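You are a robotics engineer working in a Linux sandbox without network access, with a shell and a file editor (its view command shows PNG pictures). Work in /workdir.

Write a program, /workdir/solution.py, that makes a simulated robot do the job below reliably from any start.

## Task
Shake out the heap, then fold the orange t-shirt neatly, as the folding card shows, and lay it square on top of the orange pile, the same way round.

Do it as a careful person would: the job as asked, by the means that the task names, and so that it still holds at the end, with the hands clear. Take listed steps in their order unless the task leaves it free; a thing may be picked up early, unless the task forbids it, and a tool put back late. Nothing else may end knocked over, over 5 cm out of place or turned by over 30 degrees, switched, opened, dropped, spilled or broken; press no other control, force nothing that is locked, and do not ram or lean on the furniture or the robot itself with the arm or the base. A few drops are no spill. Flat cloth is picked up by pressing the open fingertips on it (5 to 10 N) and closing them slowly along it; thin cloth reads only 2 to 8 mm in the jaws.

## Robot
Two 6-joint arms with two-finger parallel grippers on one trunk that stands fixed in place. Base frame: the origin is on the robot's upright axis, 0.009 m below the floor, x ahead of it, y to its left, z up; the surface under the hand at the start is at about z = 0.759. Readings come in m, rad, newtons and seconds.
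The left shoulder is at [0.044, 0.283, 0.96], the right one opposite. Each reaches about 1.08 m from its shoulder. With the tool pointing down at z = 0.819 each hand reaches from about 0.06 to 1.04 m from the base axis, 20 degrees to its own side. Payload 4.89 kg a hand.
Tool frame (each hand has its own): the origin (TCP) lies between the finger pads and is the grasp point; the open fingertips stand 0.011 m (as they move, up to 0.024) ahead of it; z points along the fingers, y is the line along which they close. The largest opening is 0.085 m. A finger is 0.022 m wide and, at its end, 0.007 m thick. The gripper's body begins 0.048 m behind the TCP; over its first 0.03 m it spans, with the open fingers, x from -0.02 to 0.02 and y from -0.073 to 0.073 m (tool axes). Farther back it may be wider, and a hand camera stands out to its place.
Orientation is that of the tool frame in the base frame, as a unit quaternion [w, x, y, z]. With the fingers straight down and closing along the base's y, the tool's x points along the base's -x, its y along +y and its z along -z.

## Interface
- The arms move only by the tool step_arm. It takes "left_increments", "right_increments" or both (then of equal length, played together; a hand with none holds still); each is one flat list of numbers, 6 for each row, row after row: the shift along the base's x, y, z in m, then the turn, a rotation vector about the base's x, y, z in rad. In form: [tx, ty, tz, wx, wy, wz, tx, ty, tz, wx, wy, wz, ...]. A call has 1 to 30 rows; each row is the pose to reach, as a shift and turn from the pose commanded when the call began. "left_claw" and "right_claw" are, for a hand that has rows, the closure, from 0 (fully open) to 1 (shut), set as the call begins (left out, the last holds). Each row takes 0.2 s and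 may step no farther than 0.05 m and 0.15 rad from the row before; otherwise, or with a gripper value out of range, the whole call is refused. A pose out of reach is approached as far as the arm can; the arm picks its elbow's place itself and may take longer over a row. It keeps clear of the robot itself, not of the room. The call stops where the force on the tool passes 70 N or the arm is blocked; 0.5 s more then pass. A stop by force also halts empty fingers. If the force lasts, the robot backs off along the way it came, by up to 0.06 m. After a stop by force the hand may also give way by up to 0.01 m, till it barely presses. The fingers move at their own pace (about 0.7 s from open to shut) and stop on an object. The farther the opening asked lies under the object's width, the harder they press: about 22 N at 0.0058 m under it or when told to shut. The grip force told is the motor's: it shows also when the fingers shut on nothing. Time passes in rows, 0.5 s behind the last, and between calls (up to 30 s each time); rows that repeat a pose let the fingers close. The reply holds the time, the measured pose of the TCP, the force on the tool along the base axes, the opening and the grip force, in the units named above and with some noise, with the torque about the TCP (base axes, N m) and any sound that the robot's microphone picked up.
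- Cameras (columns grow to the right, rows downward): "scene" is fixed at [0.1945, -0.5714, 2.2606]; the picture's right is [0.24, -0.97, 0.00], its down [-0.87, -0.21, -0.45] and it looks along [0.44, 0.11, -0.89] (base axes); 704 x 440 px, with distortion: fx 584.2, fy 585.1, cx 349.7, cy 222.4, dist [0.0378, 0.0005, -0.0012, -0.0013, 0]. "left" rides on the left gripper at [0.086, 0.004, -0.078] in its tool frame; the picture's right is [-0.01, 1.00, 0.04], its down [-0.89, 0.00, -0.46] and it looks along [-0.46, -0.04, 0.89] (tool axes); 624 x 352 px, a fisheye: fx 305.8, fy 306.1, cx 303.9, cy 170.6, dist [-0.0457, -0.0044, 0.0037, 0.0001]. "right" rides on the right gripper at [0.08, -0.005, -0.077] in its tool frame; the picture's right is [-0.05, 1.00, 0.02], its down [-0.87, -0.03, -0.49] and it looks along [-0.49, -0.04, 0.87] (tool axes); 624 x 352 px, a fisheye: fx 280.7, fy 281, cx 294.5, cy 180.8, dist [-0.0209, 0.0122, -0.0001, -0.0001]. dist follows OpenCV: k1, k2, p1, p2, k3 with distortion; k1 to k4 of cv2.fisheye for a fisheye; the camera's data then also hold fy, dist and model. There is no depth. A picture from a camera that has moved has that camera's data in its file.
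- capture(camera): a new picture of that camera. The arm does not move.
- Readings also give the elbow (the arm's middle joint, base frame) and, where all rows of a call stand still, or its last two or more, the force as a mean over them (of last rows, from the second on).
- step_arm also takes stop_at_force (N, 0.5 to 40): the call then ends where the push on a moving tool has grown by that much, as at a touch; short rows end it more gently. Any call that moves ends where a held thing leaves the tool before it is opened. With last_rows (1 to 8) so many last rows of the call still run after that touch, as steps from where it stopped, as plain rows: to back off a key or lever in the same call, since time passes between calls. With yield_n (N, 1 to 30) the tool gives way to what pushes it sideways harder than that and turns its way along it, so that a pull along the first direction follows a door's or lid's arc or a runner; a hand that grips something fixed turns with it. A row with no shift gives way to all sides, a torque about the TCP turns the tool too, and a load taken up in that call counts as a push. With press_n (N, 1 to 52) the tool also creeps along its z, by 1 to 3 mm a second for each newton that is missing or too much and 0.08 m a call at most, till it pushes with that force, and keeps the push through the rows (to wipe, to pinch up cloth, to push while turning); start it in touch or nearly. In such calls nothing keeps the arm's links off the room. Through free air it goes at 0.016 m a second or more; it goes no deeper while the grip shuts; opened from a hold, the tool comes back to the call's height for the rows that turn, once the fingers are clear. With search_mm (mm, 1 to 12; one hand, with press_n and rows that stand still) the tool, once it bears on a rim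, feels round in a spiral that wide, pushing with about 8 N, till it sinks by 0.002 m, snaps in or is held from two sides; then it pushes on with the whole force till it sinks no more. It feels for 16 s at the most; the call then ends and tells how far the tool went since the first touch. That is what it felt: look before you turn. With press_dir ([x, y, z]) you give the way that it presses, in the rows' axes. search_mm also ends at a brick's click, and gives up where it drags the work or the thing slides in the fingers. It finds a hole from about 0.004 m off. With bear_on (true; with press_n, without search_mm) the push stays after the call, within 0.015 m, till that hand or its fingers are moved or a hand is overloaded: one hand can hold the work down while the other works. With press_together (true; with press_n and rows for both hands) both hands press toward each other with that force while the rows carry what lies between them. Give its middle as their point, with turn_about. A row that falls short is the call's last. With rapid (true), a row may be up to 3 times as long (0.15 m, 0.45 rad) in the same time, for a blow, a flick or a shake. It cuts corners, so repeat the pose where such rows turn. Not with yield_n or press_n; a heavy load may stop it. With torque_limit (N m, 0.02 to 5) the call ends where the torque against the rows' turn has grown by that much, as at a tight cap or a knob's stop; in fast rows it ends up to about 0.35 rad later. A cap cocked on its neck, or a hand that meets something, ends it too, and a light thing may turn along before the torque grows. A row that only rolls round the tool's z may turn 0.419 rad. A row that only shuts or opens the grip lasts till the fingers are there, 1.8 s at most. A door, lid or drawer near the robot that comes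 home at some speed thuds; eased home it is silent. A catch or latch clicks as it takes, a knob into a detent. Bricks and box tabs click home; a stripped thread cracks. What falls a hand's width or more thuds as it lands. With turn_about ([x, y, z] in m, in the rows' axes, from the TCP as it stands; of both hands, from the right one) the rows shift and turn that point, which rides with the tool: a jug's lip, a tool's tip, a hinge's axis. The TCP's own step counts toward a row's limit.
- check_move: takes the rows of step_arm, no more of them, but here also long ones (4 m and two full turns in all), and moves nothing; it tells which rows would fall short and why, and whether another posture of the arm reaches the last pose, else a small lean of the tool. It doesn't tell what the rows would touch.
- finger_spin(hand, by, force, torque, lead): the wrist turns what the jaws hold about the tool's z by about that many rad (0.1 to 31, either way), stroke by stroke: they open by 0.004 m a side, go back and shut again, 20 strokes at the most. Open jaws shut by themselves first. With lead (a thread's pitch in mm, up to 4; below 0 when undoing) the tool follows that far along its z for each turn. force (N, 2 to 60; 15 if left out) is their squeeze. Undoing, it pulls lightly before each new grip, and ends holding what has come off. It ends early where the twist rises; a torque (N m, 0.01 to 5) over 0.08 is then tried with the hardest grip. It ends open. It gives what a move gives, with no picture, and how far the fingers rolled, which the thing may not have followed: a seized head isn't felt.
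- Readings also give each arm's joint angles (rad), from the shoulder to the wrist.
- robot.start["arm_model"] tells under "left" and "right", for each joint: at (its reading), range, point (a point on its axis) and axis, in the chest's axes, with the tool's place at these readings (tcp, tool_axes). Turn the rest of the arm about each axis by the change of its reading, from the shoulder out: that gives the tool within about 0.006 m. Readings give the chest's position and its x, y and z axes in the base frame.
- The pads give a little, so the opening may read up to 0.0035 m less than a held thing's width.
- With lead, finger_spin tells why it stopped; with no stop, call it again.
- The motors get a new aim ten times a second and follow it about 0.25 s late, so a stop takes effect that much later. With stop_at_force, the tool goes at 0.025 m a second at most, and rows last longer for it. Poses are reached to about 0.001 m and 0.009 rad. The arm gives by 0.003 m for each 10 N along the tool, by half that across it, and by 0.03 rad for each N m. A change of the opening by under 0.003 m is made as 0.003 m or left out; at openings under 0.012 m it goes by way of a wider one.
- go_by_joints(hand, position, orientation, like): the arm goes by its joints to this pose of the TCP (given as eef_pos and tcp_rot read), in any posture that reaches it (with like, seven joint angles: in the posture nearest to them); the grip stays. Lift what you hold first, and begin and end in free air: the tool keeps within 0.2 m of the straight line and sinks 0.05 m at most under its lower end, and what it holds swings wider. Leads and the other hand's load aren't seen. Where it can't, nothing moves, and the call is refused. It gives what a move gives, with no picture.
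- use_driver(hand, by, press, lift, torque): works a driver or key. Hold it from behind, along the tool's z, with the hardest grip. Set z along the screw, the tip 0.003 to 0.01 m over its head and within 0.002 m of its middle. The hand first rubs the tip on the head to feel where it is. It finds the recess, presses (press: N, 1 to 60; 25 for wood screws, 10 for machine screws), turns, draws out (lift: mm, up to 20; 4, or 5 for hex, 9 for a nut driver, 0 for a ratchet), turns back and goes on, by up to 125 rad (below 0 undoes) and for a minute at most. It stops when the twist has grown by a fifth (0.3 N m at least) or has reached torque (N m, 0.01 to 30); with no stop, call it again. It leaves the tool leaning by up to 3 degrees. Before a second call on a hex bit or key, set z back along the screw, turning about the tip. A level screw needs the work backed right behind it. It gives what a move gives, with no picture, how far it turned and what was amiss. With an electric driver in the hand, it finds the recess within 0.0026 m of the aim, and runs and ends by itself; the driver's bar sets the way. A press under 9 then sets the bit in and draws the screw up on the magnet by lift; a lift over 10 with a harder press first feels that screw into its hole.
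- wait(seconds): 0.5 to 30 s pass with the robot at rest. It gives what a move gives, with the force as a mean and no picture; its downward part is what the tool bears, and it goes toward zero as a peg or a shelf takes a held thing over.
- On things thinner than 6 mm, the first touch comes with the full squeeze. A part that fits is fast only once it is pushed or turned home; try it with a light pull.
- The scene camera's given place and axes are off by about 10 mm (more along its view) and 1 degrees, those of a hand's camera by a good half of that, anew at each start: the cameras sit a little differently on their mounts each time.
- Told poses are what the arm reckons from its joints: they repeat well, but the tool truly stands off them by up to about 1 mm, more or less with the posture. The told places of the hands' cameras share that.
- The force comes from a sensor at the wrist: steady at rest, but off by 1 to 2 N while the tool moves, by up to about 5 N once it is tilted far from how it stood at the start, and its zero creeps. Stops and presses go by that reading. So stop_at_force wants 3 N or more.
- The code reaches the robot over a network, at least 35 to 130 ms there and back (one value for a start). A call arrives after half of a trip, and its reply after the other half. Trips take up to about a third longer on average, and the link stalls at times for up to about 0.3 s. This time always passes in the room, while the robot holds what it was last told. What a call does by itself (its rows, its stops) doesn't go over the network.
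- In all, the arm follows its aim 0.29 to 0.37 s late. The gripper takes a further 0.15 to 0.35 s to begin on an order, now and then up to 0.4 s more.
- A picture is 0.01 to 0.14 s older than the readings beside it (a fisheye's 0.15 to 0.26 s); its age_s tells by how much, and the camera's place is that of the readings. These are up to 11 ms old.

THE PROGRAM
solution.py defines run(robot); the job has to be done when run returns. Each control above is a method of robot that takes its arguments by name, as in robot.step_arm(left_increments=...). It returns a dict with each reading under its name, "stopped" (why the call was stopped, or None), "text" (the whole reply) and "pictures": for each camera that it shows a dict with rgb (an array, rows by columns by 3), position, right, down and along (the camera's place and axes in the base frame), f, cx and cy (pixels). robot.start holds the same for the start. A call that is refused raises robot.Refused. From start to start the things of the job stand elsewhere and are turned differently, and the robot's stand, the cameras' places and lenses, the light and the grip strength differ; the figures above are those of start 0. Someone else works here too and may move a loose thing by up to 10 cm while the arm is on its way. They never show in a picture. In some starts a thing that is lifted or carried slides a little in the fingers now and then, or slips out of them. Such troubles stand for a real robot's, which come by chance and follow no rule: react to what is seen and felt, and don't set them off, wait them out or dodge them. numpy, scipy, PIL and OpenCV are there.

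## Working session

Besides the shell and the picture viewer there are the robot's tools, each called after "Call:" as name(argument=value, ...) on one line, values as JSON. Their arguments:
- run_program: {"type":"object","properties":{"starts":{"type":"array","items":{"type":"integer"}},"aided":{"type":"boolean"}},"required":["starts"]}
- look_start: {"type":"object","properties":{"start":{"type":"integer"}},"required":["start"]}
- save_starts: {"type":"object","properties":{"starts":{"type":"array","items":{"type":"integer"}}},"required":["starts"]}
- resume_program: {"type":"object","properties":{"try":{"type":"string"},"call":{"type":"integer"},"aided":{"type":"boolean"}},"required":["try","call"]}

Start 0 reads:
time_s: 0.0
left_eef_pos: [0.5107, 0.231, 1.0333]
left_tcp_rot: [0.0, 0.0, 1.0, 0.0]
left_contact_force: [0.0, 0.0, 0.0]
left_torque: [0.0, 0.0, 0.0]
left_grip_width: 0.0852
left_gripper_force: 0.1
left_joint angles: [0.12, -0.016, 0.0, 1.869, 1.855, 1.571, 0.12]
left_elbow: [0.0531, 0.4139, 1.3849]
right_eef_pos: [0.6822, -0.2843, 1.0436]
right_tcp_rot: [0.0, -0.001, 1.0, 0.0]
right_contact_force: [0.0, 0.0, 0.0]
right_torque: [0.0, 0.0, 0.0]
right_grip_width: 0.0852
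right_gripper_force: 0.2
right_joint angles: [0.002, 0.33, 0.0, 1.436, 1.768, 1.571, 0.002]
right_elbow: [0.1979, -0.413, 1.362]
chest position: [0.0001, 0.0, 0.9602]
chest axes: [[1.0, 0.0004, 0.0], [-0.0004, 1.0, 0.0], [0.0, 0.0, 1.0]]
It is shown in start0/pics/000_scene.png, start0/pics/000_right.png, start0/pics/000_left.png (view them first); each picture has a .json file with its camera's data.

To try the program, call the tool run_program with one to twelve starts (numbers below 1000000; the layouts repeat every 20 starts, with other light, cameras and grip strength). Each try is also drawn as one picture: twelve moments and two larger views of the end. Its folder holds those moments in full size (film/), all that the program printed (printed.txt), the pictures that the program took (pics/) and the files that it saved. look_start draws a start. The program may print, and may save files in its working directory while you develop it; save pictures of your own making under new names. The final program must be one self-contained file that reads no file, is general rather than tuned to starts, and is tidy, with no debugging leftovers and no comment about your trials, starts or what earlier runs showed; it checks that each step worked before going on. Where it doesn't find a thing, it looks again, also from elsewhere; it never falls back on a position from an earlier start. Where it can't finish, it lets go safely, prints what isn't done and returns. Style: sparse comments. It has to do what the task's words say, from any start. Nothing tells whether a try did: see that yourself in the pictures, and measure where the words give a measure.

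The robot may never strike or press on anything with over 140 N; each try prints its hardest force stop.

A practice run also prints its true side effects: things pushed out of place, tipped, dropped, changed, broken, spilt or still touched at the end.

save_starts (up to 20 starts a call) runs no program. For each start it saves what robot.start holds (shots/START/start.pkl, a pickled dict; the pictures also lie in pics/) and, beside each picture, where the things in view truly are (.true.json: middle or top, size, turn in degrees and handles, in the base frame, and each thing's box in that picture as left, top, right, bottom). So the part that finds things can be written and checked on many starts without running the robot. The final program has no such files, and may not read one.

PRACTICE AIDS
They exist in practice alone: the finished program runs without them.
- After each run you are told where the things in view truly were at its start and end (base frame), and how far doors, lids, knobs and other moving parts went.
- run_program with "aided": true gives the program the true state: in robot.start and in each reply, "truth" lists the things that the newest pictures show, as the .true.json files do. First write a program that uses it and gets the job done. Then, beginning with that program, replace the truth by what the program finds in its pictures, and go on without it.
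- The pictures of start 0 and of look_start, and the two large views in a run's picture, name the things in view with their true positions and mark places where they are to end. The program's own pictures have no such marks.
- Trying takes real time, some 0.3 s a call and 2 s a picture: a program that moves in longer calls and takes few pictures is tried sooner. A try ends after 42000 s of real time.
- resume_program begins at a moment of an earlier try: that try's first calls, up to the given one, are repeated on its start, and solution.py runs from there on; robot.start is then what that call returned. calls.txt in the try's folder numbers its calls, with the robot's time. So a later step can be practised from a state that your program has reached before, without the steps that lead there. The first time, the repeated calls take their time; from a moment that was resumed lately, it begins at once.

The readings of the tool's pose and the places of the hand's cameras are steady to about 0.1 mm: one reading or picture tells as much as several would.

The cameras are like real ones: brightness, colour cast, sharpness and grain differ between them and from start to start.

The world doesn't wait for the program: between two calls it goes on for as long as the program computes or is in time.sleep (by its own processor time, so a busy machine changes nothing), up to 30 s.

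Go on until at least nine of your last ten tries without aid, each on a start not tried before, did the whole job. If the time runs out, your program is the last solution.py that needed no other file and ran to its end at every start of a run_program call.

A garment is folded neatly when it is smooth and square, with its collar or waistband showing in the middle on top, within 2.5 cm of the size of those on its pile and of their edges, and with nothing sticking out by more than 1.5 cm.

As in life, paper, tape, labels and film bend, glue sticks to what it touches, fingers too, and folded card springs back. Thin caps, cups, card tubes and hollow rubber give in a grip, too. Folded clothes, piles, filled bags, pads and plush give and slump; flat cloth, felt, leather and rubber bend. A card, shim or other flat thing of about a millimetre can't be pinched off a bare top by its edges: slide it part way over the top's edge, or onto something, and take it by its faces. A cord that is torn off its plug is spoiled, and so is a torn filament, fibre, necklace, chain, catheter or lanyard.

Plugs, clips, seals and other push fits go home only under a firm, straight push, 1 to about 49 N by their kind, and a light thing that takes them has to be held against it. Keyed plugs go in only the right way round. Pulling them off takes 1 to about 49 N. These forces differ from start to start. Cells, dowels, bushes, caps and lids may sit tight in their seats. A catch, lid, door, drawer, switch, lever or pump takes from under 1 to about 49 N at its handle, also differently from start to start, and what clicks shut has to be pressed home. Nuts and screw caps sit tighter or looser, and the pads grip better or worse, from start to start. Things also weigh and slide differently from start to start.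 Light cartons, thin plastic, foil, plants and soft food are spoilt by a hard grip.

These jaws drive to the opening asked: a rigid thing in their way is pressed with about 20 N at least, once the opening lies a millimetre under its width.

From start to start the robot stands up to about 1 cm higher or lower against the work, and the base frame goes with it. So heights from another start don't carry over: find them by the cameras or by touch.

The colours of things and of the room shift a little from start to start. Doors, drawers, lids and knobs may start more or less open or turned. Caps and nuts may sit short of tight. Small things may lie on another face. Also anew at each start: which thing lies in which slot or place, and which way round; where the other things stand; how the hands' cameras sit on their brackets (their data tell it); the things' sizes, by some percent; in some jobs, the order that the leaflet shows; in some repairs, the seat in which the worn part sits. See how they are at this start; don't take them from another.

```bash
cd /workdir && ls -laR . | head -50 && cat start0/pics/*.json; nproc; free -g; python3 -c "import numpy, scipy, cv2, PIL; print(numpy.__version__, scipy.__version__, cv2.__version__, PIL.__version__)"; python3 --version; pip list 2>/dev/null
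```

```text
.:
total 16
drwxr-xr-x  4 agent agent 4096 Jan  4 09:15 .
drwxr-xr-x 22 root  root  4096 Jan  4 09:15 ..
drwxr-xr-x  2 agent agent 4096 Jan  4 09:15 pics
drwxr-xr-x  3 agent agent 4096 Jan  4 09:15 start0

./pics:
total 8
drwxr-xr-x 2 agent agent 4096 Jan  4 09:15 .
drwxr-xr-x 4 agent agent 4096 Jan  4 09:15 ..

./start0:
total 12
drwxr-xr-x 3 agent agent 4096 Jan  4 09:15 .
drwxr-xr-x 4 agent agent 4096 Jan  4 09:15 ..
drwxr-xr-x 2 agent agent 4096 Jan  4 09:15 pics

./start0/pics:
total 1020
drwxr-xr-x 2 agent agent   4096 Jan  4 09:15 .
drwxr-xr-x 3 agent agent   4096 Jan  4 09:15 ..
-rw-r--r-- 1 agent agent    276 Jan  1  1970 000_left.json
-rw-r--r-- 1 agent agent 290291 Jan  1  1970 000_left.png
-rw-r--r-- 1 agent agent    279 Jan  1  1970 000_right.json
-rw-r--r-- 1 agent agent 341509 Jan  1  1970 000_right.png
-rw-r--r-- 1 agent agent    278 Jan  1  1970 000_scene.json
-rw-r--r-- 1 agent agent 386037 Jan  1  1970 000_scene.png
{"position": [0.4252, 0.2351, 1.1095], "right": [0.0153, 0.9992, -0.0357], "down": [0.8898, 0.0026, 0.4564], "along": [0.4561, -0.0387, -0.8891], "f": 305.8, "cx": 303.9, "cy": 170.6, "fy": 306.1, "dist": [-0.0457, -0.0044, 0.0037, 0.0001], "model": "fisheye", "age_s": 0.181}{"position": [0.6034, -0.2893, 1.1208], "right": [0.0444, 0.9988, -0.0215], "down": [0.8719, -0.0283, 0.4888], "along": [0.4876, -0.0405, -0.8722], "f": 280.7, "cx": 294.5, "cy": 180.8, "fy": 281.0, "dist": [-0.0209, 0.0122, -0.0001, -0.0001], "model": "fisheye", "age_s": 0.224}{"position": [0.1945, -0.5714, 2.2606], "right": [0.2363, -0.9717, 0.0], "down": [-0.8655, -0.2104, -0.4545], "along": [0.4416, 0.1074, -0.8907], "f": 584.2, "cx": 349.7, "cy": 222.4, "fy": 585.1, "dist": [0.0378, 0.0005, -0.0012, -0.0013, 0], "model": "radial", "age_s": 0.029}2
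               total        used        free      shared  buff/cache   available
Mem:               3           0           3           0           0           3
Swap:              0           0           0
2.3.5 1.16.1 4.12.0 12.3.0
Python 3.13.15
```

View /workdir/start0/pics/000_scene.png

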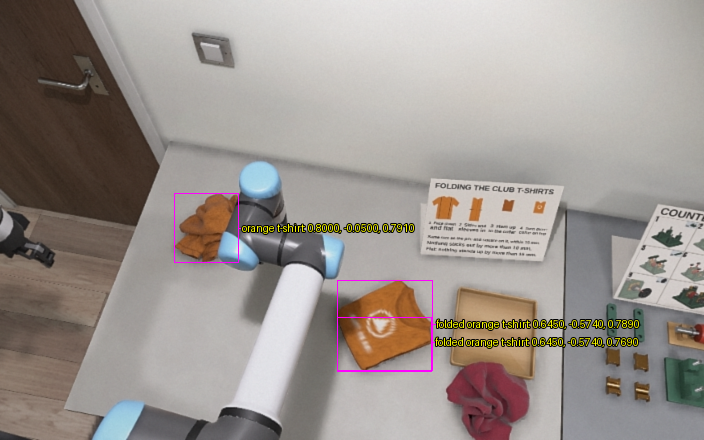

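View /workdir/start0/pics/000_right.png

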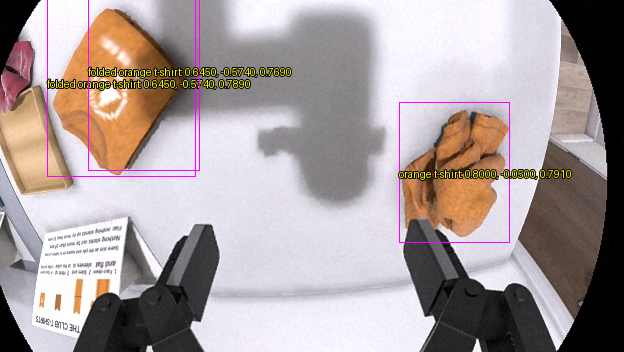

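View /workdir/start0/pics/000_left.png

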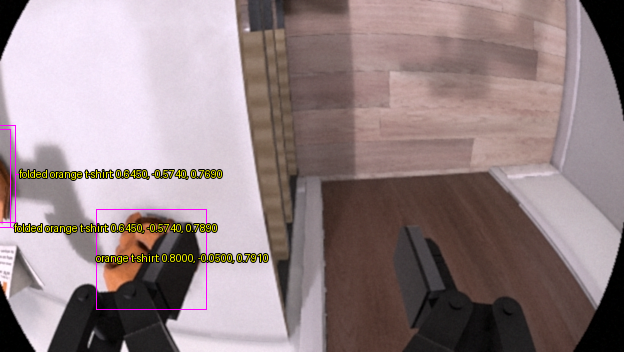

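Call:
save_starts(starts=[0,1,2,3,4,5,6,7,8,9,10,11,12,13,14,15,16,17,18,19])

```text
shots/0: start.pkl, pics/000_scene.true.json, pics/000_right.true.json, pics/000_left.true.json
shots/1: start.pkl, pics/000_scene.true.json, pics/000_right.true.json, pics/000_left.true.json
shots/2: start.pkl, pics/000_scene.true.json, pics/000_right.true.json, pics/000_left.true.json
shots/3: start.pkl, pics/000_scene.true.json, pics/000_right.true.json, pics/000_left.true.json
shots/4: start.pkl, pics/000_scene.true.json, pics/000_right.true.json, pics/000_left.true.json
shots/5: start.pkl, pics/000_scene.true.json, pics/000_right.true.json, pics/000_left.true.json
shots/6: start.pkl, pics/000_scene.true.json, pics/000_right.true.json, pics/000_left.true.json
shots/7: start.pkl, pics/000_scene.true.json, pics/000_right.true.json, pics/000_left.true.json
shots/8: start.pkl, pics/000_scene.true.json, pics/000_right.true.json, pics/000_left.true.json
shots/9: start.pkl, pics/000_scene.true.json, pics/000_right.true.json, pics/000_left.true.json
shots/10: start.pkl, pics/000_scene.true.json, pics/000_right.true.json, pics/000_left.true.json
shots/11: start.pkl, pics/000_scene.true.json, pics/000_right.true.json, pics/000_left.true.json
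shots/12: start.pkl, pics/000_scene.true.json, pics/000_right.true.json, pics/000_left.true.json
shots/13: start.pkl, pics/000_scene.true.json, pics/000_right.true.json, pics/000_left.true.json
shots/14: start.pkl, pics/000_scene.true.json, pics/000_right.true.json, pics/000_left.true.json
shots/15: start.pkl, pics/000_scene.true.json, pics/000_right.true.json, pics/000_left.true.json
shots/16: start.pkl, pics/000_scene.true.json, pics/000_right.true.json, pics/000_left.true.json
shots/17: start.pkl, pics/000_scene.true.json, pics/000_right.true.json, pics/000_left.true.json
shots/18: start.pkl, pics/000_scene.true.json, pics/000_right.true.json, pics/000_left.true.json
shots/19: start.pkl, pics/000_scene.true.json, pics/000_right.true.json, pics/000_left.true.json
```

Call:
look_start(start=1)

```text
time_s: 0.0
left_eef_pos: [0.6047, 0.3885, 1.1141]
left_tcp_rot: [0.0, 0.0, 1.0, 0.0]
left_contact_force: [0.0, 0.0, 0.0]
left_torque: [0.0, 0.0, 0.0]
left_grip_width: 0.0852
left_gripper_force: 0.1
left_joint angles: [-0.19, 0.089, 0.0, 1.552, 1.639, 1.571, -0.19]
left_elbow: [0.098, 0.4199, 1.383]
right_eef_pos: [0.6199, -0.2522, 1.1083]
right_tcp_rot: [0.0, 0.0, 1.0, 0.0]
right_contact_force: [0.0, 0.0, 0.0]
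right_torque: [0.0, 0.0, 0.0]
right_grip_width: 0.0852
right_gripper_force: 0.0
right_joint angles: [0.059, 0.183, 0.0, 1.457, 1.641, 1.571, 0.059]
right_elbow: [0.137, -0.4079, 1.3779]
chest position: [0.0001, -0.0002, 0.9601]
chest axes: [[1.0, -0.0001, 0.0], [0.0001, 1.0, 0.0], [0.0, 0.0, 1.0]]
head pan, tilt: [0.079, 0.77]
pictures: runs/002_start1/pics/000_scene.png, runs/002_start1/pics/000_right.png, runs/002_start1/pics/000_left.png
```

```bash
cd /workdir && ls shots/0 shots/0/pics; cat shots/0/pics/000_scene.true.json; echo; python3 -c "
import pickle
d=pickle.load(open('shots/0/start.pkl','rb'))
for k,v in d.items():
    if k=='pictures':
        for c,p in v.items(): print(c,{a:(b if a!='rgb' else b.shape) for a,b in p.items()})
    else: print(k,v)
"
python3 -c "
import json
for i in range(20):
    d=json.load(open(f'shots/{i}/pics/000_scene.true.json'))
    print(i,d)
"
python3 -c "
from PIL import Image
for k in range(2):
    W=Image.new('RGB',(704*3,440*4))
    for j in range(10):
        i=k*10+j
        W.paste(Image.open(f'shots/{i}/pics/000_scene.png'),(704*(j%3),440*(j//3)))
    W.save(f'pics/all{k}.png')
"
```

```text
shots/0:
pics
start.pkl

shots/0/pics:
000_left.json
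000_left.png
000_left.true.json
000_right.json
000_right.png
000_right.true.json
000_scene.json
000_scene.png
000_scene.true.json
{"time_s": 0.0, "things": [{"name": "orange t-shirt", "centre": [0.8, -0.05, 0.791], "corners": [[0.691, -0.045, 0.761], [0.902, -0.117, 0.763], [0.912, -0.061, 0.763], [0.712, 0.042, 0.768]], "top_z": 0.87, "own_corners": [[0.872, -0.017, 0.761], [0.807, -0.051, 0.761], [0.718, 0.024, 0.76], [0.879, -0.102, 0.76]], "lies_open": 0.2, "neck": [0.713, -0.059, 0.764], "box": [174, 193, 238, 262]}, {"name": "folded orange t-shirt", "centre": [0.645, -0.574, 0.789], "corners": [[0.517, -0.531, 0.791], [0.628, -0.702, 0.795], [0.772, -0.584, 0.796], [0.625, -0.442, 0.791]], "top_z": 0.8, "box": [337, 280, 432, 370]}, {"name": "folded orange t-shirt", "centre": [0.645, -0.574, 0.769], "corners": [[0.517, -0.531, 0.772], [0.628, -0.701, 0.776], [0.772, -0.584, 0.777], [0.625, -0.443, 0.772]], "top_z": 0.779, "box": [337, 317, 431, 371]}]}
stopped None
text time_s: 0.0
left_eef_pos: [0.5107, 0.231, 1.0333]
left_tcp_rot: [0.0, 0.0, 1.0, 0.0]
left_contact_force: [0.0, 0.0, 0.0]
left_torque: [0.0, 0.0, 0.0]
left_grip_width: 0.0852
left_gripper_force: 0.1
left_joint angles: [0.12, -0.016, 0.0, 1.869, 1.855, 1.571, 0.12]
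left_elbow: [0.0531, 0.4139, 1.3849]
right_eef_pos: [0.6822, -0.2843, 1.0436]
right_tcp_rot: [0.0, -0.001, 1.0, 0.0]
right_contact_force: [0.0, 0.0, 0.0]
right_torque: [0.0, 0.0, 0.0]
right_grip_width: 0.0852
right_gripper_force: 0.2
right_joint angles: [0.002, 0.33, 0.0, 1.436, 1.768, 1.571, 0.002]
right_elbow: [0.1979, -0.413, 1.362]
chest position: [0.0001, 0.0, 0.9602]
chest axes: [[1.0, 0.0004, 0.0], [-0.0004, 1.0, 0.0], [0.0, 0.0, 1.0]]
time_s 0.0
left_eef_pos [0.5107, 0.231, 1.0333]
left_tcp_rot [0.0, 0.0, 1.0, 0.0]
left_contact_force [0.0, 0.0, 0.0]
left_torque [0.0, 0.0, 0.0]
left_grip_width 0.0852
left_gripper_force 0.1
left_joint angles [0.12, -0.016, 0.0, 1.869, 1.855, 1.571, 0.12]
left_elbow [0.0531, 0.4139, 1.3849]
right_eef_pos [0.6822, -0.2843, 1.0436]
right_tcp_rot [0.0, -0.001, 1.0, 0.0]
right_contact_force [0.0, 0.0, 0.0]
right_torque [0.0, 0.0, 0.0]
right_grip_width 0.0852
right_gripper_force 0.2
right_joint angles [0.002, 0.33, 0.0, 1.436, 1.768, 1.571, 0.002]
right_elbow [0.1979, -0.413, 1.362]
chest position [0.0001, 0.0, 0.9602]
chest axes [[1.0, 0.0004, 0.0], [-0.0004, 1.0, 0.0], [0.0, 0.0, 1.0]]
scene {'position': array([ 0.1945, -0.5714,  2.2606]), 'right': array([ 0.2363, -0.9717,  0.    ]), 'down': array([-0.8655, -0.2104, -0.4545]), 'along': array([ 0.4416,  0.1074, -0.8907]), 'f': 584.2, 'cx': 349.7, 'cy': 222.4, 'fy': 585.1, 'dist': array([ 0.0378,  0.0005, -0.0012, -0.0013,  0.    ]), 'model': 'radial', 'age_s': 0.029, 'rgb': (440, 704, 3)}
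right {'position': array([ 0.6034, -0.2893,  1.1208]), 'right': array([ 0.0444,  0.9988, -0.0215]), 'down': array([ 0.8719, -0.0283,  0.4888]), 'along': array([ 0.4876, -0.0405, -0.8722]), 'f': 280.7, 'cx': 294.5, 'cy': 180.8, 'fy': 281.0, 'dist': array([-0.0209,  0.0122, -0.0001, -0.0001]), 'model': 'fisheye', 'age_s': 0.224, 'rgb': (352, 624, 3)}
left {'position': array([0.4252, 0.2351, 1.1095]), 'right': array([ 0.0153,  0.9992, -0.0357]), 'down': array([0.8898, 0.0026, 0.4564]), 'along': array([ 0.4561, -0.0387, -0.8891]), 'f': 305.8, 'cx': 303.9, 'cy': 170.6, 'fy': 306.1, 'dist': array([-0.0457, -0.0044,  0.0037,  0.0001]), 'model': 'fisheye', 'age_s': 0.181, 'rgb': (352, 624, 3)}
arm_model {'left': {'at': [0.11973, -0.01484, 0.0, 1.86942, 1.85476, 1.57045, 0.12008], 'range': [[-2.96706, 2.96706], [-1.65806, 1.95477], [0.0, 0.0], [0.03491, 2.86234], [-1.15192, 4.76475], [-2.96706, 2.96706], [-3.05433, 3.05433]], 'point': [[0.06, 0.42, 0.0], [0.0435, 0.283, 0.0], [0.0435, 0.283, 0.0], [0.0529, 0.4138, 0.425], [0.4265, 0.3689, 0.3152], [0.4114, 0.2428, 0.3152], [0.5107, 0.2308, 0.2153]], 'axis': [[0.0, 0.0, -1.0], [0.1194, 0.9928, 0.0], [0.0, 0.0, 0.0], [0.1194, 0.9928, 0.0], [-0.1194, -0.9928, 0.0], [0.9928, -0.1194, 0.0003], [-0.0003, 0.0003, 1.0]], 'slides': [False, False, False, False, False, False, False], 'tcp': [0.5107, 0.2307, 0.0732], 'tool_axes': [[-1.0, -0.0004, -0.0003], [-0.0004, 1.0, -0.0003], [0.0003, -0.0003, -1.0]]}, 'right': {'at': [0.00192, 0.33004, 0.0, 1.43676, 1.76732, 1.57045, 0.0014], 'range': [[-2.96706, 2.96706], [-1.65806, 1.95477], [0.0, 0.0], [0.03491, 2.86234], [-1.15192, 4.76475], [-2.96706, 2.96706], [-3.05433, 3.05433]], 'point': [[0.06, -0.42, 0.0], [0.0597, -0.282, 0.0], [0.0597, -0.282, 0.0], [0.1977, -0.4127, 0.4021], [0.5822, -0.412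, 0.3257], [0.582, -0.285, 0.3257], [0.682, -0.2848, 0.2258]], 'axis': [[0.0, 0.0, 1.0], [-0.0019, 1.0, 0.0], [0.0, 0.0, 0.0], [-0.0019, 1.0, 0.0], [0.0019, -1.0, 0.0], [-1.0, -0.0019, -0.0005], [0.0005, 0.0004, -1.0]], 'slides': [False, False, False, False, False, False, False], 'tcp': [0.6821, -0.2847, 0.0837], 'tool_axes': [[-1.0, -0.0006, -0.0005], [-0.0006, 1.0, 0.0004], [0.0005, 0.0004, -1.0]]}}
0 {'time_s': 0.0, 'things': [{'name': 'orange t-shirt', 'centre': [0.8, -0.05, 0.791], 'corners': [[0.691, -0.045, 0.761], [0.902, -0.117, 0.763], [0.912, -0.061, 0.763], [0.712, 0.042, 0.768]], 'top_z': 0.87, 'own_corners': [[0.872, -0.017, 0.761], [0.807, -0.051, 0.761], [0.718, 0.024, 0.76], [0.879, -0.102, 0.76]], 'lies_open': 0.2, 'neck': [0.713, -0.059, 0.764], 'box': [174, 193, 238, 262]}, {'name': 'folded orange t-shirt', 'centre': [0.645, -0.574, 0.789], 'corners': [[0.517, -0.531, 0.791], [0.628, -0.702, 0.795], [0.772, -0.584, 0.796], [0.625, -0.442, 0.791]], 'top_z': 0.8, 'box': [337, 280, 432, 370]}, {'name': 'folded orange t-shirt', 'centre': [0.645, -0.574, 0.769], 'corners': [[0.517, -0.531, 0.772], [0.628, -0.701, 0.776], [0.772, -0.584, 0.777], [0.625, -0.443, 0.772]], 'top_z': 0.779, 'box': [337, 317, 431, 371]}]}
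1 {'time_s': 0.0, 'things': [{'name': 'orange t-shirt', 'centre': [0.742, 0.011, 0.79], 'corners': [[0.656, 0.077, 0.76], [0.789, -0.102, 0.762], [0.829, -0.061, 0.762], [0.722, 0.137, 0.767]], 'top_z': 0.869, 'own_corners': [[0.82, -0.002, 0.76], [0.748, 0.006, 0.76], [0.716, 0.118, 0.759], [0.778, -0.076, 0.759]], 'lies_open': 0.2, 'neck': [0.666, 0.052, 0.763], 'box': [314, 194, 394, 249]}, {'name': 'folded orange t-shirt', 'centre': [0.441, -0.507, 0.788], 'corners': [[0.325, -0.444, 0.79], [0.33, -0.583, 0.79], [0.533, -0.597, 0.794], [0.527, -0.412, 0.795]], 'top_z': 0.799, 'box': [532, 284, 654, 380]}]}
2 {'time_s': 0.0, 'things': [{'name': 'orange t-shirt', 'centre': [0.776, -0.144, 0.781], 'corners': [[0.684, -0.087, 0.751], [0.833, -0.252, 0.753], [0.869, -0.208, 0.753], [0.745, -0.021, 0.757]], 'top_z': 0.86, 'own_corners': [[0.855, -0.15, 0.751], [0.782, -0.148, 0.75], [0.74, -0.039, 0.75], [0.82, -0.227, 0.75]], 'lies_open': 0.21, 'neck': [0.696, -0.11, 0.754], 'box': [149, 143, 256, 210]}]}
3 {'time_s': 0.0, 'things': [{'name': 'orange t-shirt', 'centre': [0.722, 0.014, 0.785], 'corners': [[0.633, 0.075, 0.755], [0.774, -0.097, 0.757], [0.812, -0.055, 0.757], [0.697, 0.138, 0.762]], 'top_z': 0.865, 'own_corners': [[0.801, 0.004, 0.755], [0.728, 0.009, 0.755], [0.692, 0.12, 0.755], [0.762, -0.072, 0.755]], 'lies_open': 0.2, 'neck': [0.644, 0.051, 0.759], 'box': [233, 182, 314, 236]}]}
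4 {'time_s': 0.0, 'things': [{'name': 'orange t-shirt', 'centre': [0.737, 0.188, 0.773], 'corners': [[0.647, 0.249, 0.743], [0.79, 0.078, 0.745], [0.828, 0.121, 0.745], [0.71, 0.312, 0.75]], 'top_z': 0.853, 'own_corners': [[0.816, 0.179, 0.743], [0.743, 0.183, 0.743], [0.705, 0.294, 0.743], [0.778, 0.103, 0.743]], 'lies_open': 0.2, 'neck': [0.658, 0.225, 0.747], 'box': [150, 177, 256, 243]}]}
5 {'time_s': 0.0, 'things': [{'name': 'orange t-shirt', 'centre': [0.744, -0.053, 0.784], 'corners': [[0.661, 0.017, 0.754], [0.786, -0.168, 0.756], [0.828, -0.129, 0.756], [0.73, 0.074, 0.76]], 'top_z': 0.863, 'own_corners': [[0.822, -0.07, 0.754], [0.75, -0.058, 0.754], [0.723, 0.055, 0.753], [0.776, -0.142, 0.753]], 'lies_open': 0.21, 'neck': [0.67, -0.008, 0.757], 'box': [185, 210, 287, 273]}, {'name': 'light switch rocker', 'centre': [0.991, -0.043, 1.195], 'handles': [[0.992, -0.043, 1.175]], 'moves': 'turns', 'axis': [0.01, -1.0, 0.0], 'pivot': [0.993, -0.043, 1.195], 'now': 7.0, 'shut_open': [-7.0, 7.0], 'box': [312, 46, 327, 72]}]}
6 {'time_s': 0.0, 'things': [{'name': 'orange t-shirt', 'centre': [0.809, -0.059, 0.774], 'corners': [[0.707, -0.021, 0.743], [0.886, -0.153, 0.745], [0.913, -0.103, 0.746], [0.753, 0.056, 0.75]], 'top_z': 0.853, 'own_corners': [[0.887, -0.049, 0.743], [0.816, -0.062, 0.743], [0.753, 0.036, 0.743], [0.869, -0.132, 0.743]], 'lies_open': 0.21, 'neck': [0.724, -0.042, 0.747], 'box': [279, 155, 343, 195]}]}
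7 {'time_s': 0.0, 'things': [{'name': 'orange t-shirt', 'centre': [0.864, -0.165, 0.772], 'corners': [[0.788, -0.086, 0.742], [0.892, -0.283, 0.743], [0.938, -0.25, 0.744], [0.864, -0.037, 0.748]], 'top_z': 0.851, 'own_corners': [[0.939, -0.19, 0.741], [0.869, -0.171, 0.741], [0.855, -0.055, 0.741], [0.886, -0.256, 0.741]], 'lies_open': 0.2, 'neck': [0.794, -0.112, 0.745], 'box': [254, 172, 330, 222]}, {'name': 'folded orange t-shirt', 'centre': [0.586, -0.693, 0.77], 'corners': [[0.453, -0.691, 0.772], [0.523, -0.812, 0.771], [0.709, -0.729, 0.776], [0.616, -0.568, 0.777]], 'top_z': 0.78, 'box': [289, 307, 394, 397]}, {'name': 'folded orange t-shirt', 'centre': [0.586, -0.693, 0.75], 'corners': [[0.453, -0.691, 0.753], [0.523, -0.812, 0.752], [0.709, -0.729, 0.757], [0.616, -0.569, 0.757]], 'top_z': 0.76, 'box': [290, 334, 393, 402]}]}
8 {'time_s': 0.0, 'things': [{'name': 'orange t-shirt', 'centre': [0.706, 0.231, 0.79], 'corners': [[0.615, 0.29, 0.76], [0.76, 0.122, 0.761], [0.797, 0.165, 0.762], [0.677, 0.355, 0.766]], 'top_z': 0.869, 'own_corners': [[0.785, 0.223, 0.759], [0.712, 0.226, 0.759], [0.673, 0.336, 0.759], [0.748, 0.147, 0.759]], 'lies_open': 0.2, 'neck': [0.627, 0.267, 0.763], 'box': [188, 161, 273, 218]}]}
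9 {'time_s': 0.0, 'things': [{'name': 'orange t-shirt', 'centre': [0.713, 0.055, 0.789], 'corners': [[0.635, 0.129, 0.759], [0.747, -0.063, 0.761], [0.791, -0.027, 0.761], [0.708, 0.182, 0.766]], 'top_z': 0.869, 'own_corners': [[0.789, 0.033, 0.759], [0.718, 0.049, 0.759], [0.699, 0.164, 0.759], [0.739, -0.036, 0.759]], 'lies_open': 0.21, 'neck': [0.642, 0.104, 0.763], 'box': [187, 135, 283, 200]}, {'name': 'folded orange t-shirt', 'centre': [0.477, -0.478, 0.787], 'corners': [[0.347, -0.451, 0.789], [0.392, -0.583, 0.789], [0.592, -0.537, 0.794], [0.531, -0.361, 0.794]], 'top_z': 0.798, 'box': [163, 310, 339, 442]}, {'name': 'folded orange t-shirt', 'centre': [0.477, -0.478, 0.767], 'corners': [[0.347, -0.451, 0.771], [0.393, -0.583, 0.77], [0.591, -0.537, 0.774], [0.53, -0.362, 0.775]], 'top_z': 0.777, 'box': [166, 365, 339, 442]}]}
10 {'time_s': 0.0, 'things': [{'name': 'orange t-shirt', 'centre': [0.773, -0.133, 0.787], 'corners': [[0.698, -0.055, 0.757], [0.802, -0.252, 0.759], [0.848, -0.218, 0.759], [0.773, -0.006, 0.764]], 'top_z': 0.867, 'own_corners': [[0.848, -0.158, 0.757], [0.778, -0.139, 0.757], [0.765, -0.023, 0.757], [0.795, -0.225, 0.757]], 'lies_open': 0.21, 'neck': [0.704, -0.081, 0.761], 'box': [276, 125, 355, 180]}, {'name': 'folded orange t-shirt', 'centre': [0.512, -0.65, 0.786], 'corners': [[0.38, -0.68, 0.787], [0.565, -0.767, 0.792], [0.626, -0.591, 0.793], [0.426, -0.548, 0.787]], 'top_z': 0.796, 'box': [282, 273, 411, 374]}, {'name': 'folded orange t-shirt', 'centre': [0.512, -0.65, 0.766], 'corners': [[0.381, -0.68, 0.768], [0.565, -0.767, 0.772], [0.625, -0.591, 0.773], [0.426, -0.549, 0.769]], 'top_z': 0.776, 'box': [289, 328, 410, 380]}]}
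11 {'time_s': 0.0, 'things': [{'name': 'orange t-shirt', 'centre': [0.749, -0.07, 0.781], 'corners': [[0.642, -0.055, 0.75], [0.845, -0.146, 0.752], [0.86, -0.091, 0.752], [0.671, 0.03, 0.757]], 'top_z': 0.86, 'own_corners': [[0.824, -0.044, 0.75], [0.757, -0.072, 0.75], [0.675, 0.011, 0.75], [0.823, -0.129, 0.75]], 'lies_open': 0.2, 'neck': [0.663, -0.072, 0.754], 'box': [323, 206, 387, 265]}, {'name': 'folded orange t-shirt', 'centre': [0.531, -0.609, 0.779], 'corners': [[0.42, -0.534, 0.78], [0.413, -0.674, 0.78], [0.614, -0.707, 0.785], [0.624, -0.521, 0.786]], 'top_z': 0.789, 'box': [524, 255, 634, 329]}, {'name': 'folded orange t-shirt', 'centre': [0.531, -0.609, 0.759], 'corners': [[0.421, -0.535, 0.762], [0.413, -0.674, 0.761], [0.614, -0.707, 0.765], [0.624, -0.522, 0.766]], 'top_z': 0.769, 'box': [521, 263, 629, 333]}]}
12 {'time_s': 0.0, 'things': [{'name': 'orange t-shirt', 'centre': [0.706, 0.205, 0.784], 'corners': [[0.625, 0.278, 0.754], [0.744, 0.089, 0.756], [0.787, 0.126, 0.756], [0.697, 0.332, 0.761]], 'top_z': 0.864, 'own_corners': [[0.783, 0.186, 0.754], [0.712, 0.2, 0.754], [0.689, 0.314, 0.754], [0.735, 0.116, 0.754]], 'lies_open': 0.2, 'neck': [0.633, 0.252, 0.758], 'box': [162, 167, 255, 229]}]}
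13 {'time_s': 0.0, 'things': [{'name': 'orange t-shirt', 'centre': [0.783, 0.036, 0.782], 'corners': [[0.689, 0.091, 0.752], [0.843, -0.07, 0.754], [0.878, -0.026, 0.754], [0.748, 0.158, 0.759]], 'top_z': 0.862, 'own_corners': [[0.862, 0.032, 0.752], [0.789, 0.032, 0.752], [0.744, 0.139, 0.752], [0.829, -0.046, 0.752]], 'lies_open': 0.21, 'neck': [0.702, 0.067, 0.756], 'box': [335, 203, 402, 252]}, {'name': 'folded orange t-shirt', 'centre': [0.551, -0.542, 0.78], 'corners': [[0.419, -0.567, 0.782], [0.6, -0.661, 0.787], [0.667, -0.488, 0.787], [0.469, -0.437, 0.782]], 'top_z': 0.791, 'box': [542, 257, 621, 336]}, {'name': 'folded orange t-shirt', 'centre': [0.551, -0.542, 0.76], 'corners': [[0.419, -0.567, 0.763], [0.6, -0.661, 0.767], [0.667, -0.488, 0.768], [0.47, -0.437, 0.764]], 'top_z': 0.77, 'box': [539, 262, 616, 340]}]}
14 {'time_s': 0.0, 'things': [{'name': 'orange t-shirt', 'centre': [0.783, -0.22, 0.779], 'corners': [[0.693, -0.16, 0.749], [0.835, -0.331, 0.751], [0.873, -0.288, 0.751], [0.756, -0.096, 0.756]], 'top_z': 0.859, 'own_corners': [[0.861, -0.23, 0.749], [0.789, -0.225, 0.749], [0.751, -0.115, 0.749], [0.823, -0.306, 0.749]], 'lies_open': 0.2, 'neck': [0.704, -0.184, 0.753], 'box': [167, 137, 265, 201]}]}
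15 {'time_s': 0.0, 'things': [{'name': 'orange t-shirt', 'centre': [0.811, 0.252, 0.783], 'corners': [[0.704, 0.24, 0.753], [0.923, 0.203, 0.755], [0.924, 0.26, 0.755], [0.71, 0.33, 0.759]], 'top_z': 0.862, 'own_corners': [[0.877, 0.296, 0.753], [0.819, 0.253, 0.752], [0.719, 0.312, 0.752], [0.897, 0.214, 0.752]], 'lies_open': 0.2, 'neck': [0.728, 0.229, 0.756], 'box': [266, 139, 348, 187]}, {'name': 'door lever', 'centre': [0.997, 0.634, 1.022], 'handles': [[0.916, 0.656, 1.023]], 'moves': 'turns', 'axis': [-0.99, -0.11, 0.0], 'pivot': [0.981, 0.593, 1.021], 'now': -0.0, 'shut_open': [0.0, 40.0], 'box': [286, 38, 302, 48]}]}
16 {'time_s': 0.0, 'things': [{'name': 'orange t-shirt', 'centre': [0.807, 0.24, 0.788], 'corners': [[0.699, 0.242, 0.758], [0.911, 0.177, 0.76], [0.92, 0.233, 0.76], [0.717, 0.33, 0.765]], 'top_z': 0.868, 'own_corners': [[0.878, 0.276, 0.758], [0.815, 0.24, 0.758], [0.723, 0.312, 0.758], [0.888, 0.191, 0.758]], 'lies_open': 0.2, 'neck': [0.721, 0.228, 0.762], 'box': [226, 138, 312, 189]}, {'name': 'folded orange t-shirt', 'centre': [0.571, -0.373, 0.786], 'corners': [[0.438, -0.363, 0.788], [0.5, -0.488, 0.788], [0.692, -0.417, 0.793], [0.609, -0.251, 0.793]], 'top_z': 0.797, 'box': [227, 294, 370, 409]}, {'name': 'folded orange t-shirt', 'centre': [0.571, -0.373, 0.766], 'corners': [[0.439, -0.363, 0.77], [0.501, -0.488, 0.769], [0.692, -0.417, 0.773], [0.609, -0.251, 0.774]], 'top_z': 0.776, 'box': [229, 335, 370, 416]}]}
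17 {'time_s': 0.0, 'things': [{'name': 'orange t-shirt', 'centre': [0.859, -0.137, 0.785], 'corners': [[0.763, -0.085, 0.755], [0.922, -0.242, 0.757], [0.955, -0.196, 0.757], [0.82, -0.016, 0.762]], 'top_z': 0.865, 'own_corners': [[0.938, -0.139, 0.755], [0.865, -0.141, 0.755], [0.817, -0.035, 0.755], [0.907, -0.218, 0.755]], 'lies_open': 0.21, 'neck': [0.777, -0.108, 0.759], 'box': [245, 135, 319, 185]}]}
18 {'time_s': 0.0, 'things': [{'name': 'orange t-shirt', 'centre': [0.864, -0.203, 0.786], 'corners': [[0.756, -0.206, 0.756], [0.971, -0.263, 0.758], [0.977, -0.206, 0.758], [0.771, -0.117, 0.763]], 'top_z': 0.866, 'own_corners': [[0.934, -0.165, 0.756], [0.872, -0.204, 0.756], [0.777, -0.135, 0.756], [0.946, -0.249, 0.756]], 'lies_open': 0.21, 'neck': [0.779, -0.219, 0.76], 'box': [140, 142, 247, 220]}]}
19 {'time_s': 0.0, 'things': [{'name': 'orange t-shirt', 'centre': [0.73, 0.12, 0.788], 'corners': [[0.636, 0.174, 0.758], [0.791, 0.014, 0.76], [0.826, 0.059, 0.76], [0.695, 0.242, 0.765]], 'top_z': 0.868, 'own_corners': [[0.81, 0.117, 0.758], [0.737, 0.116, 0.758], [0.691, 0.223, 0.758], [0.777, 0.038, 0.758]], 'lies_open': 0.21, 'neck': [0.649, 0.151, 0.762], 'box': [409, 233, 479, 276]}, {'name': 'door lever', 'centre': [1.035, 0.448, 1.027], 'handles': [[0.956, 0.476, 1.029]], 'moves': 'turns', 'axis': [-1.0, -0.03, 0.0], 'pivot': [1.017, 0.408, 1.027], 'now': -0.0, 'shut_open': [0.0, 40.0], 'box': [381, 136, 410, 147]}]}
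```

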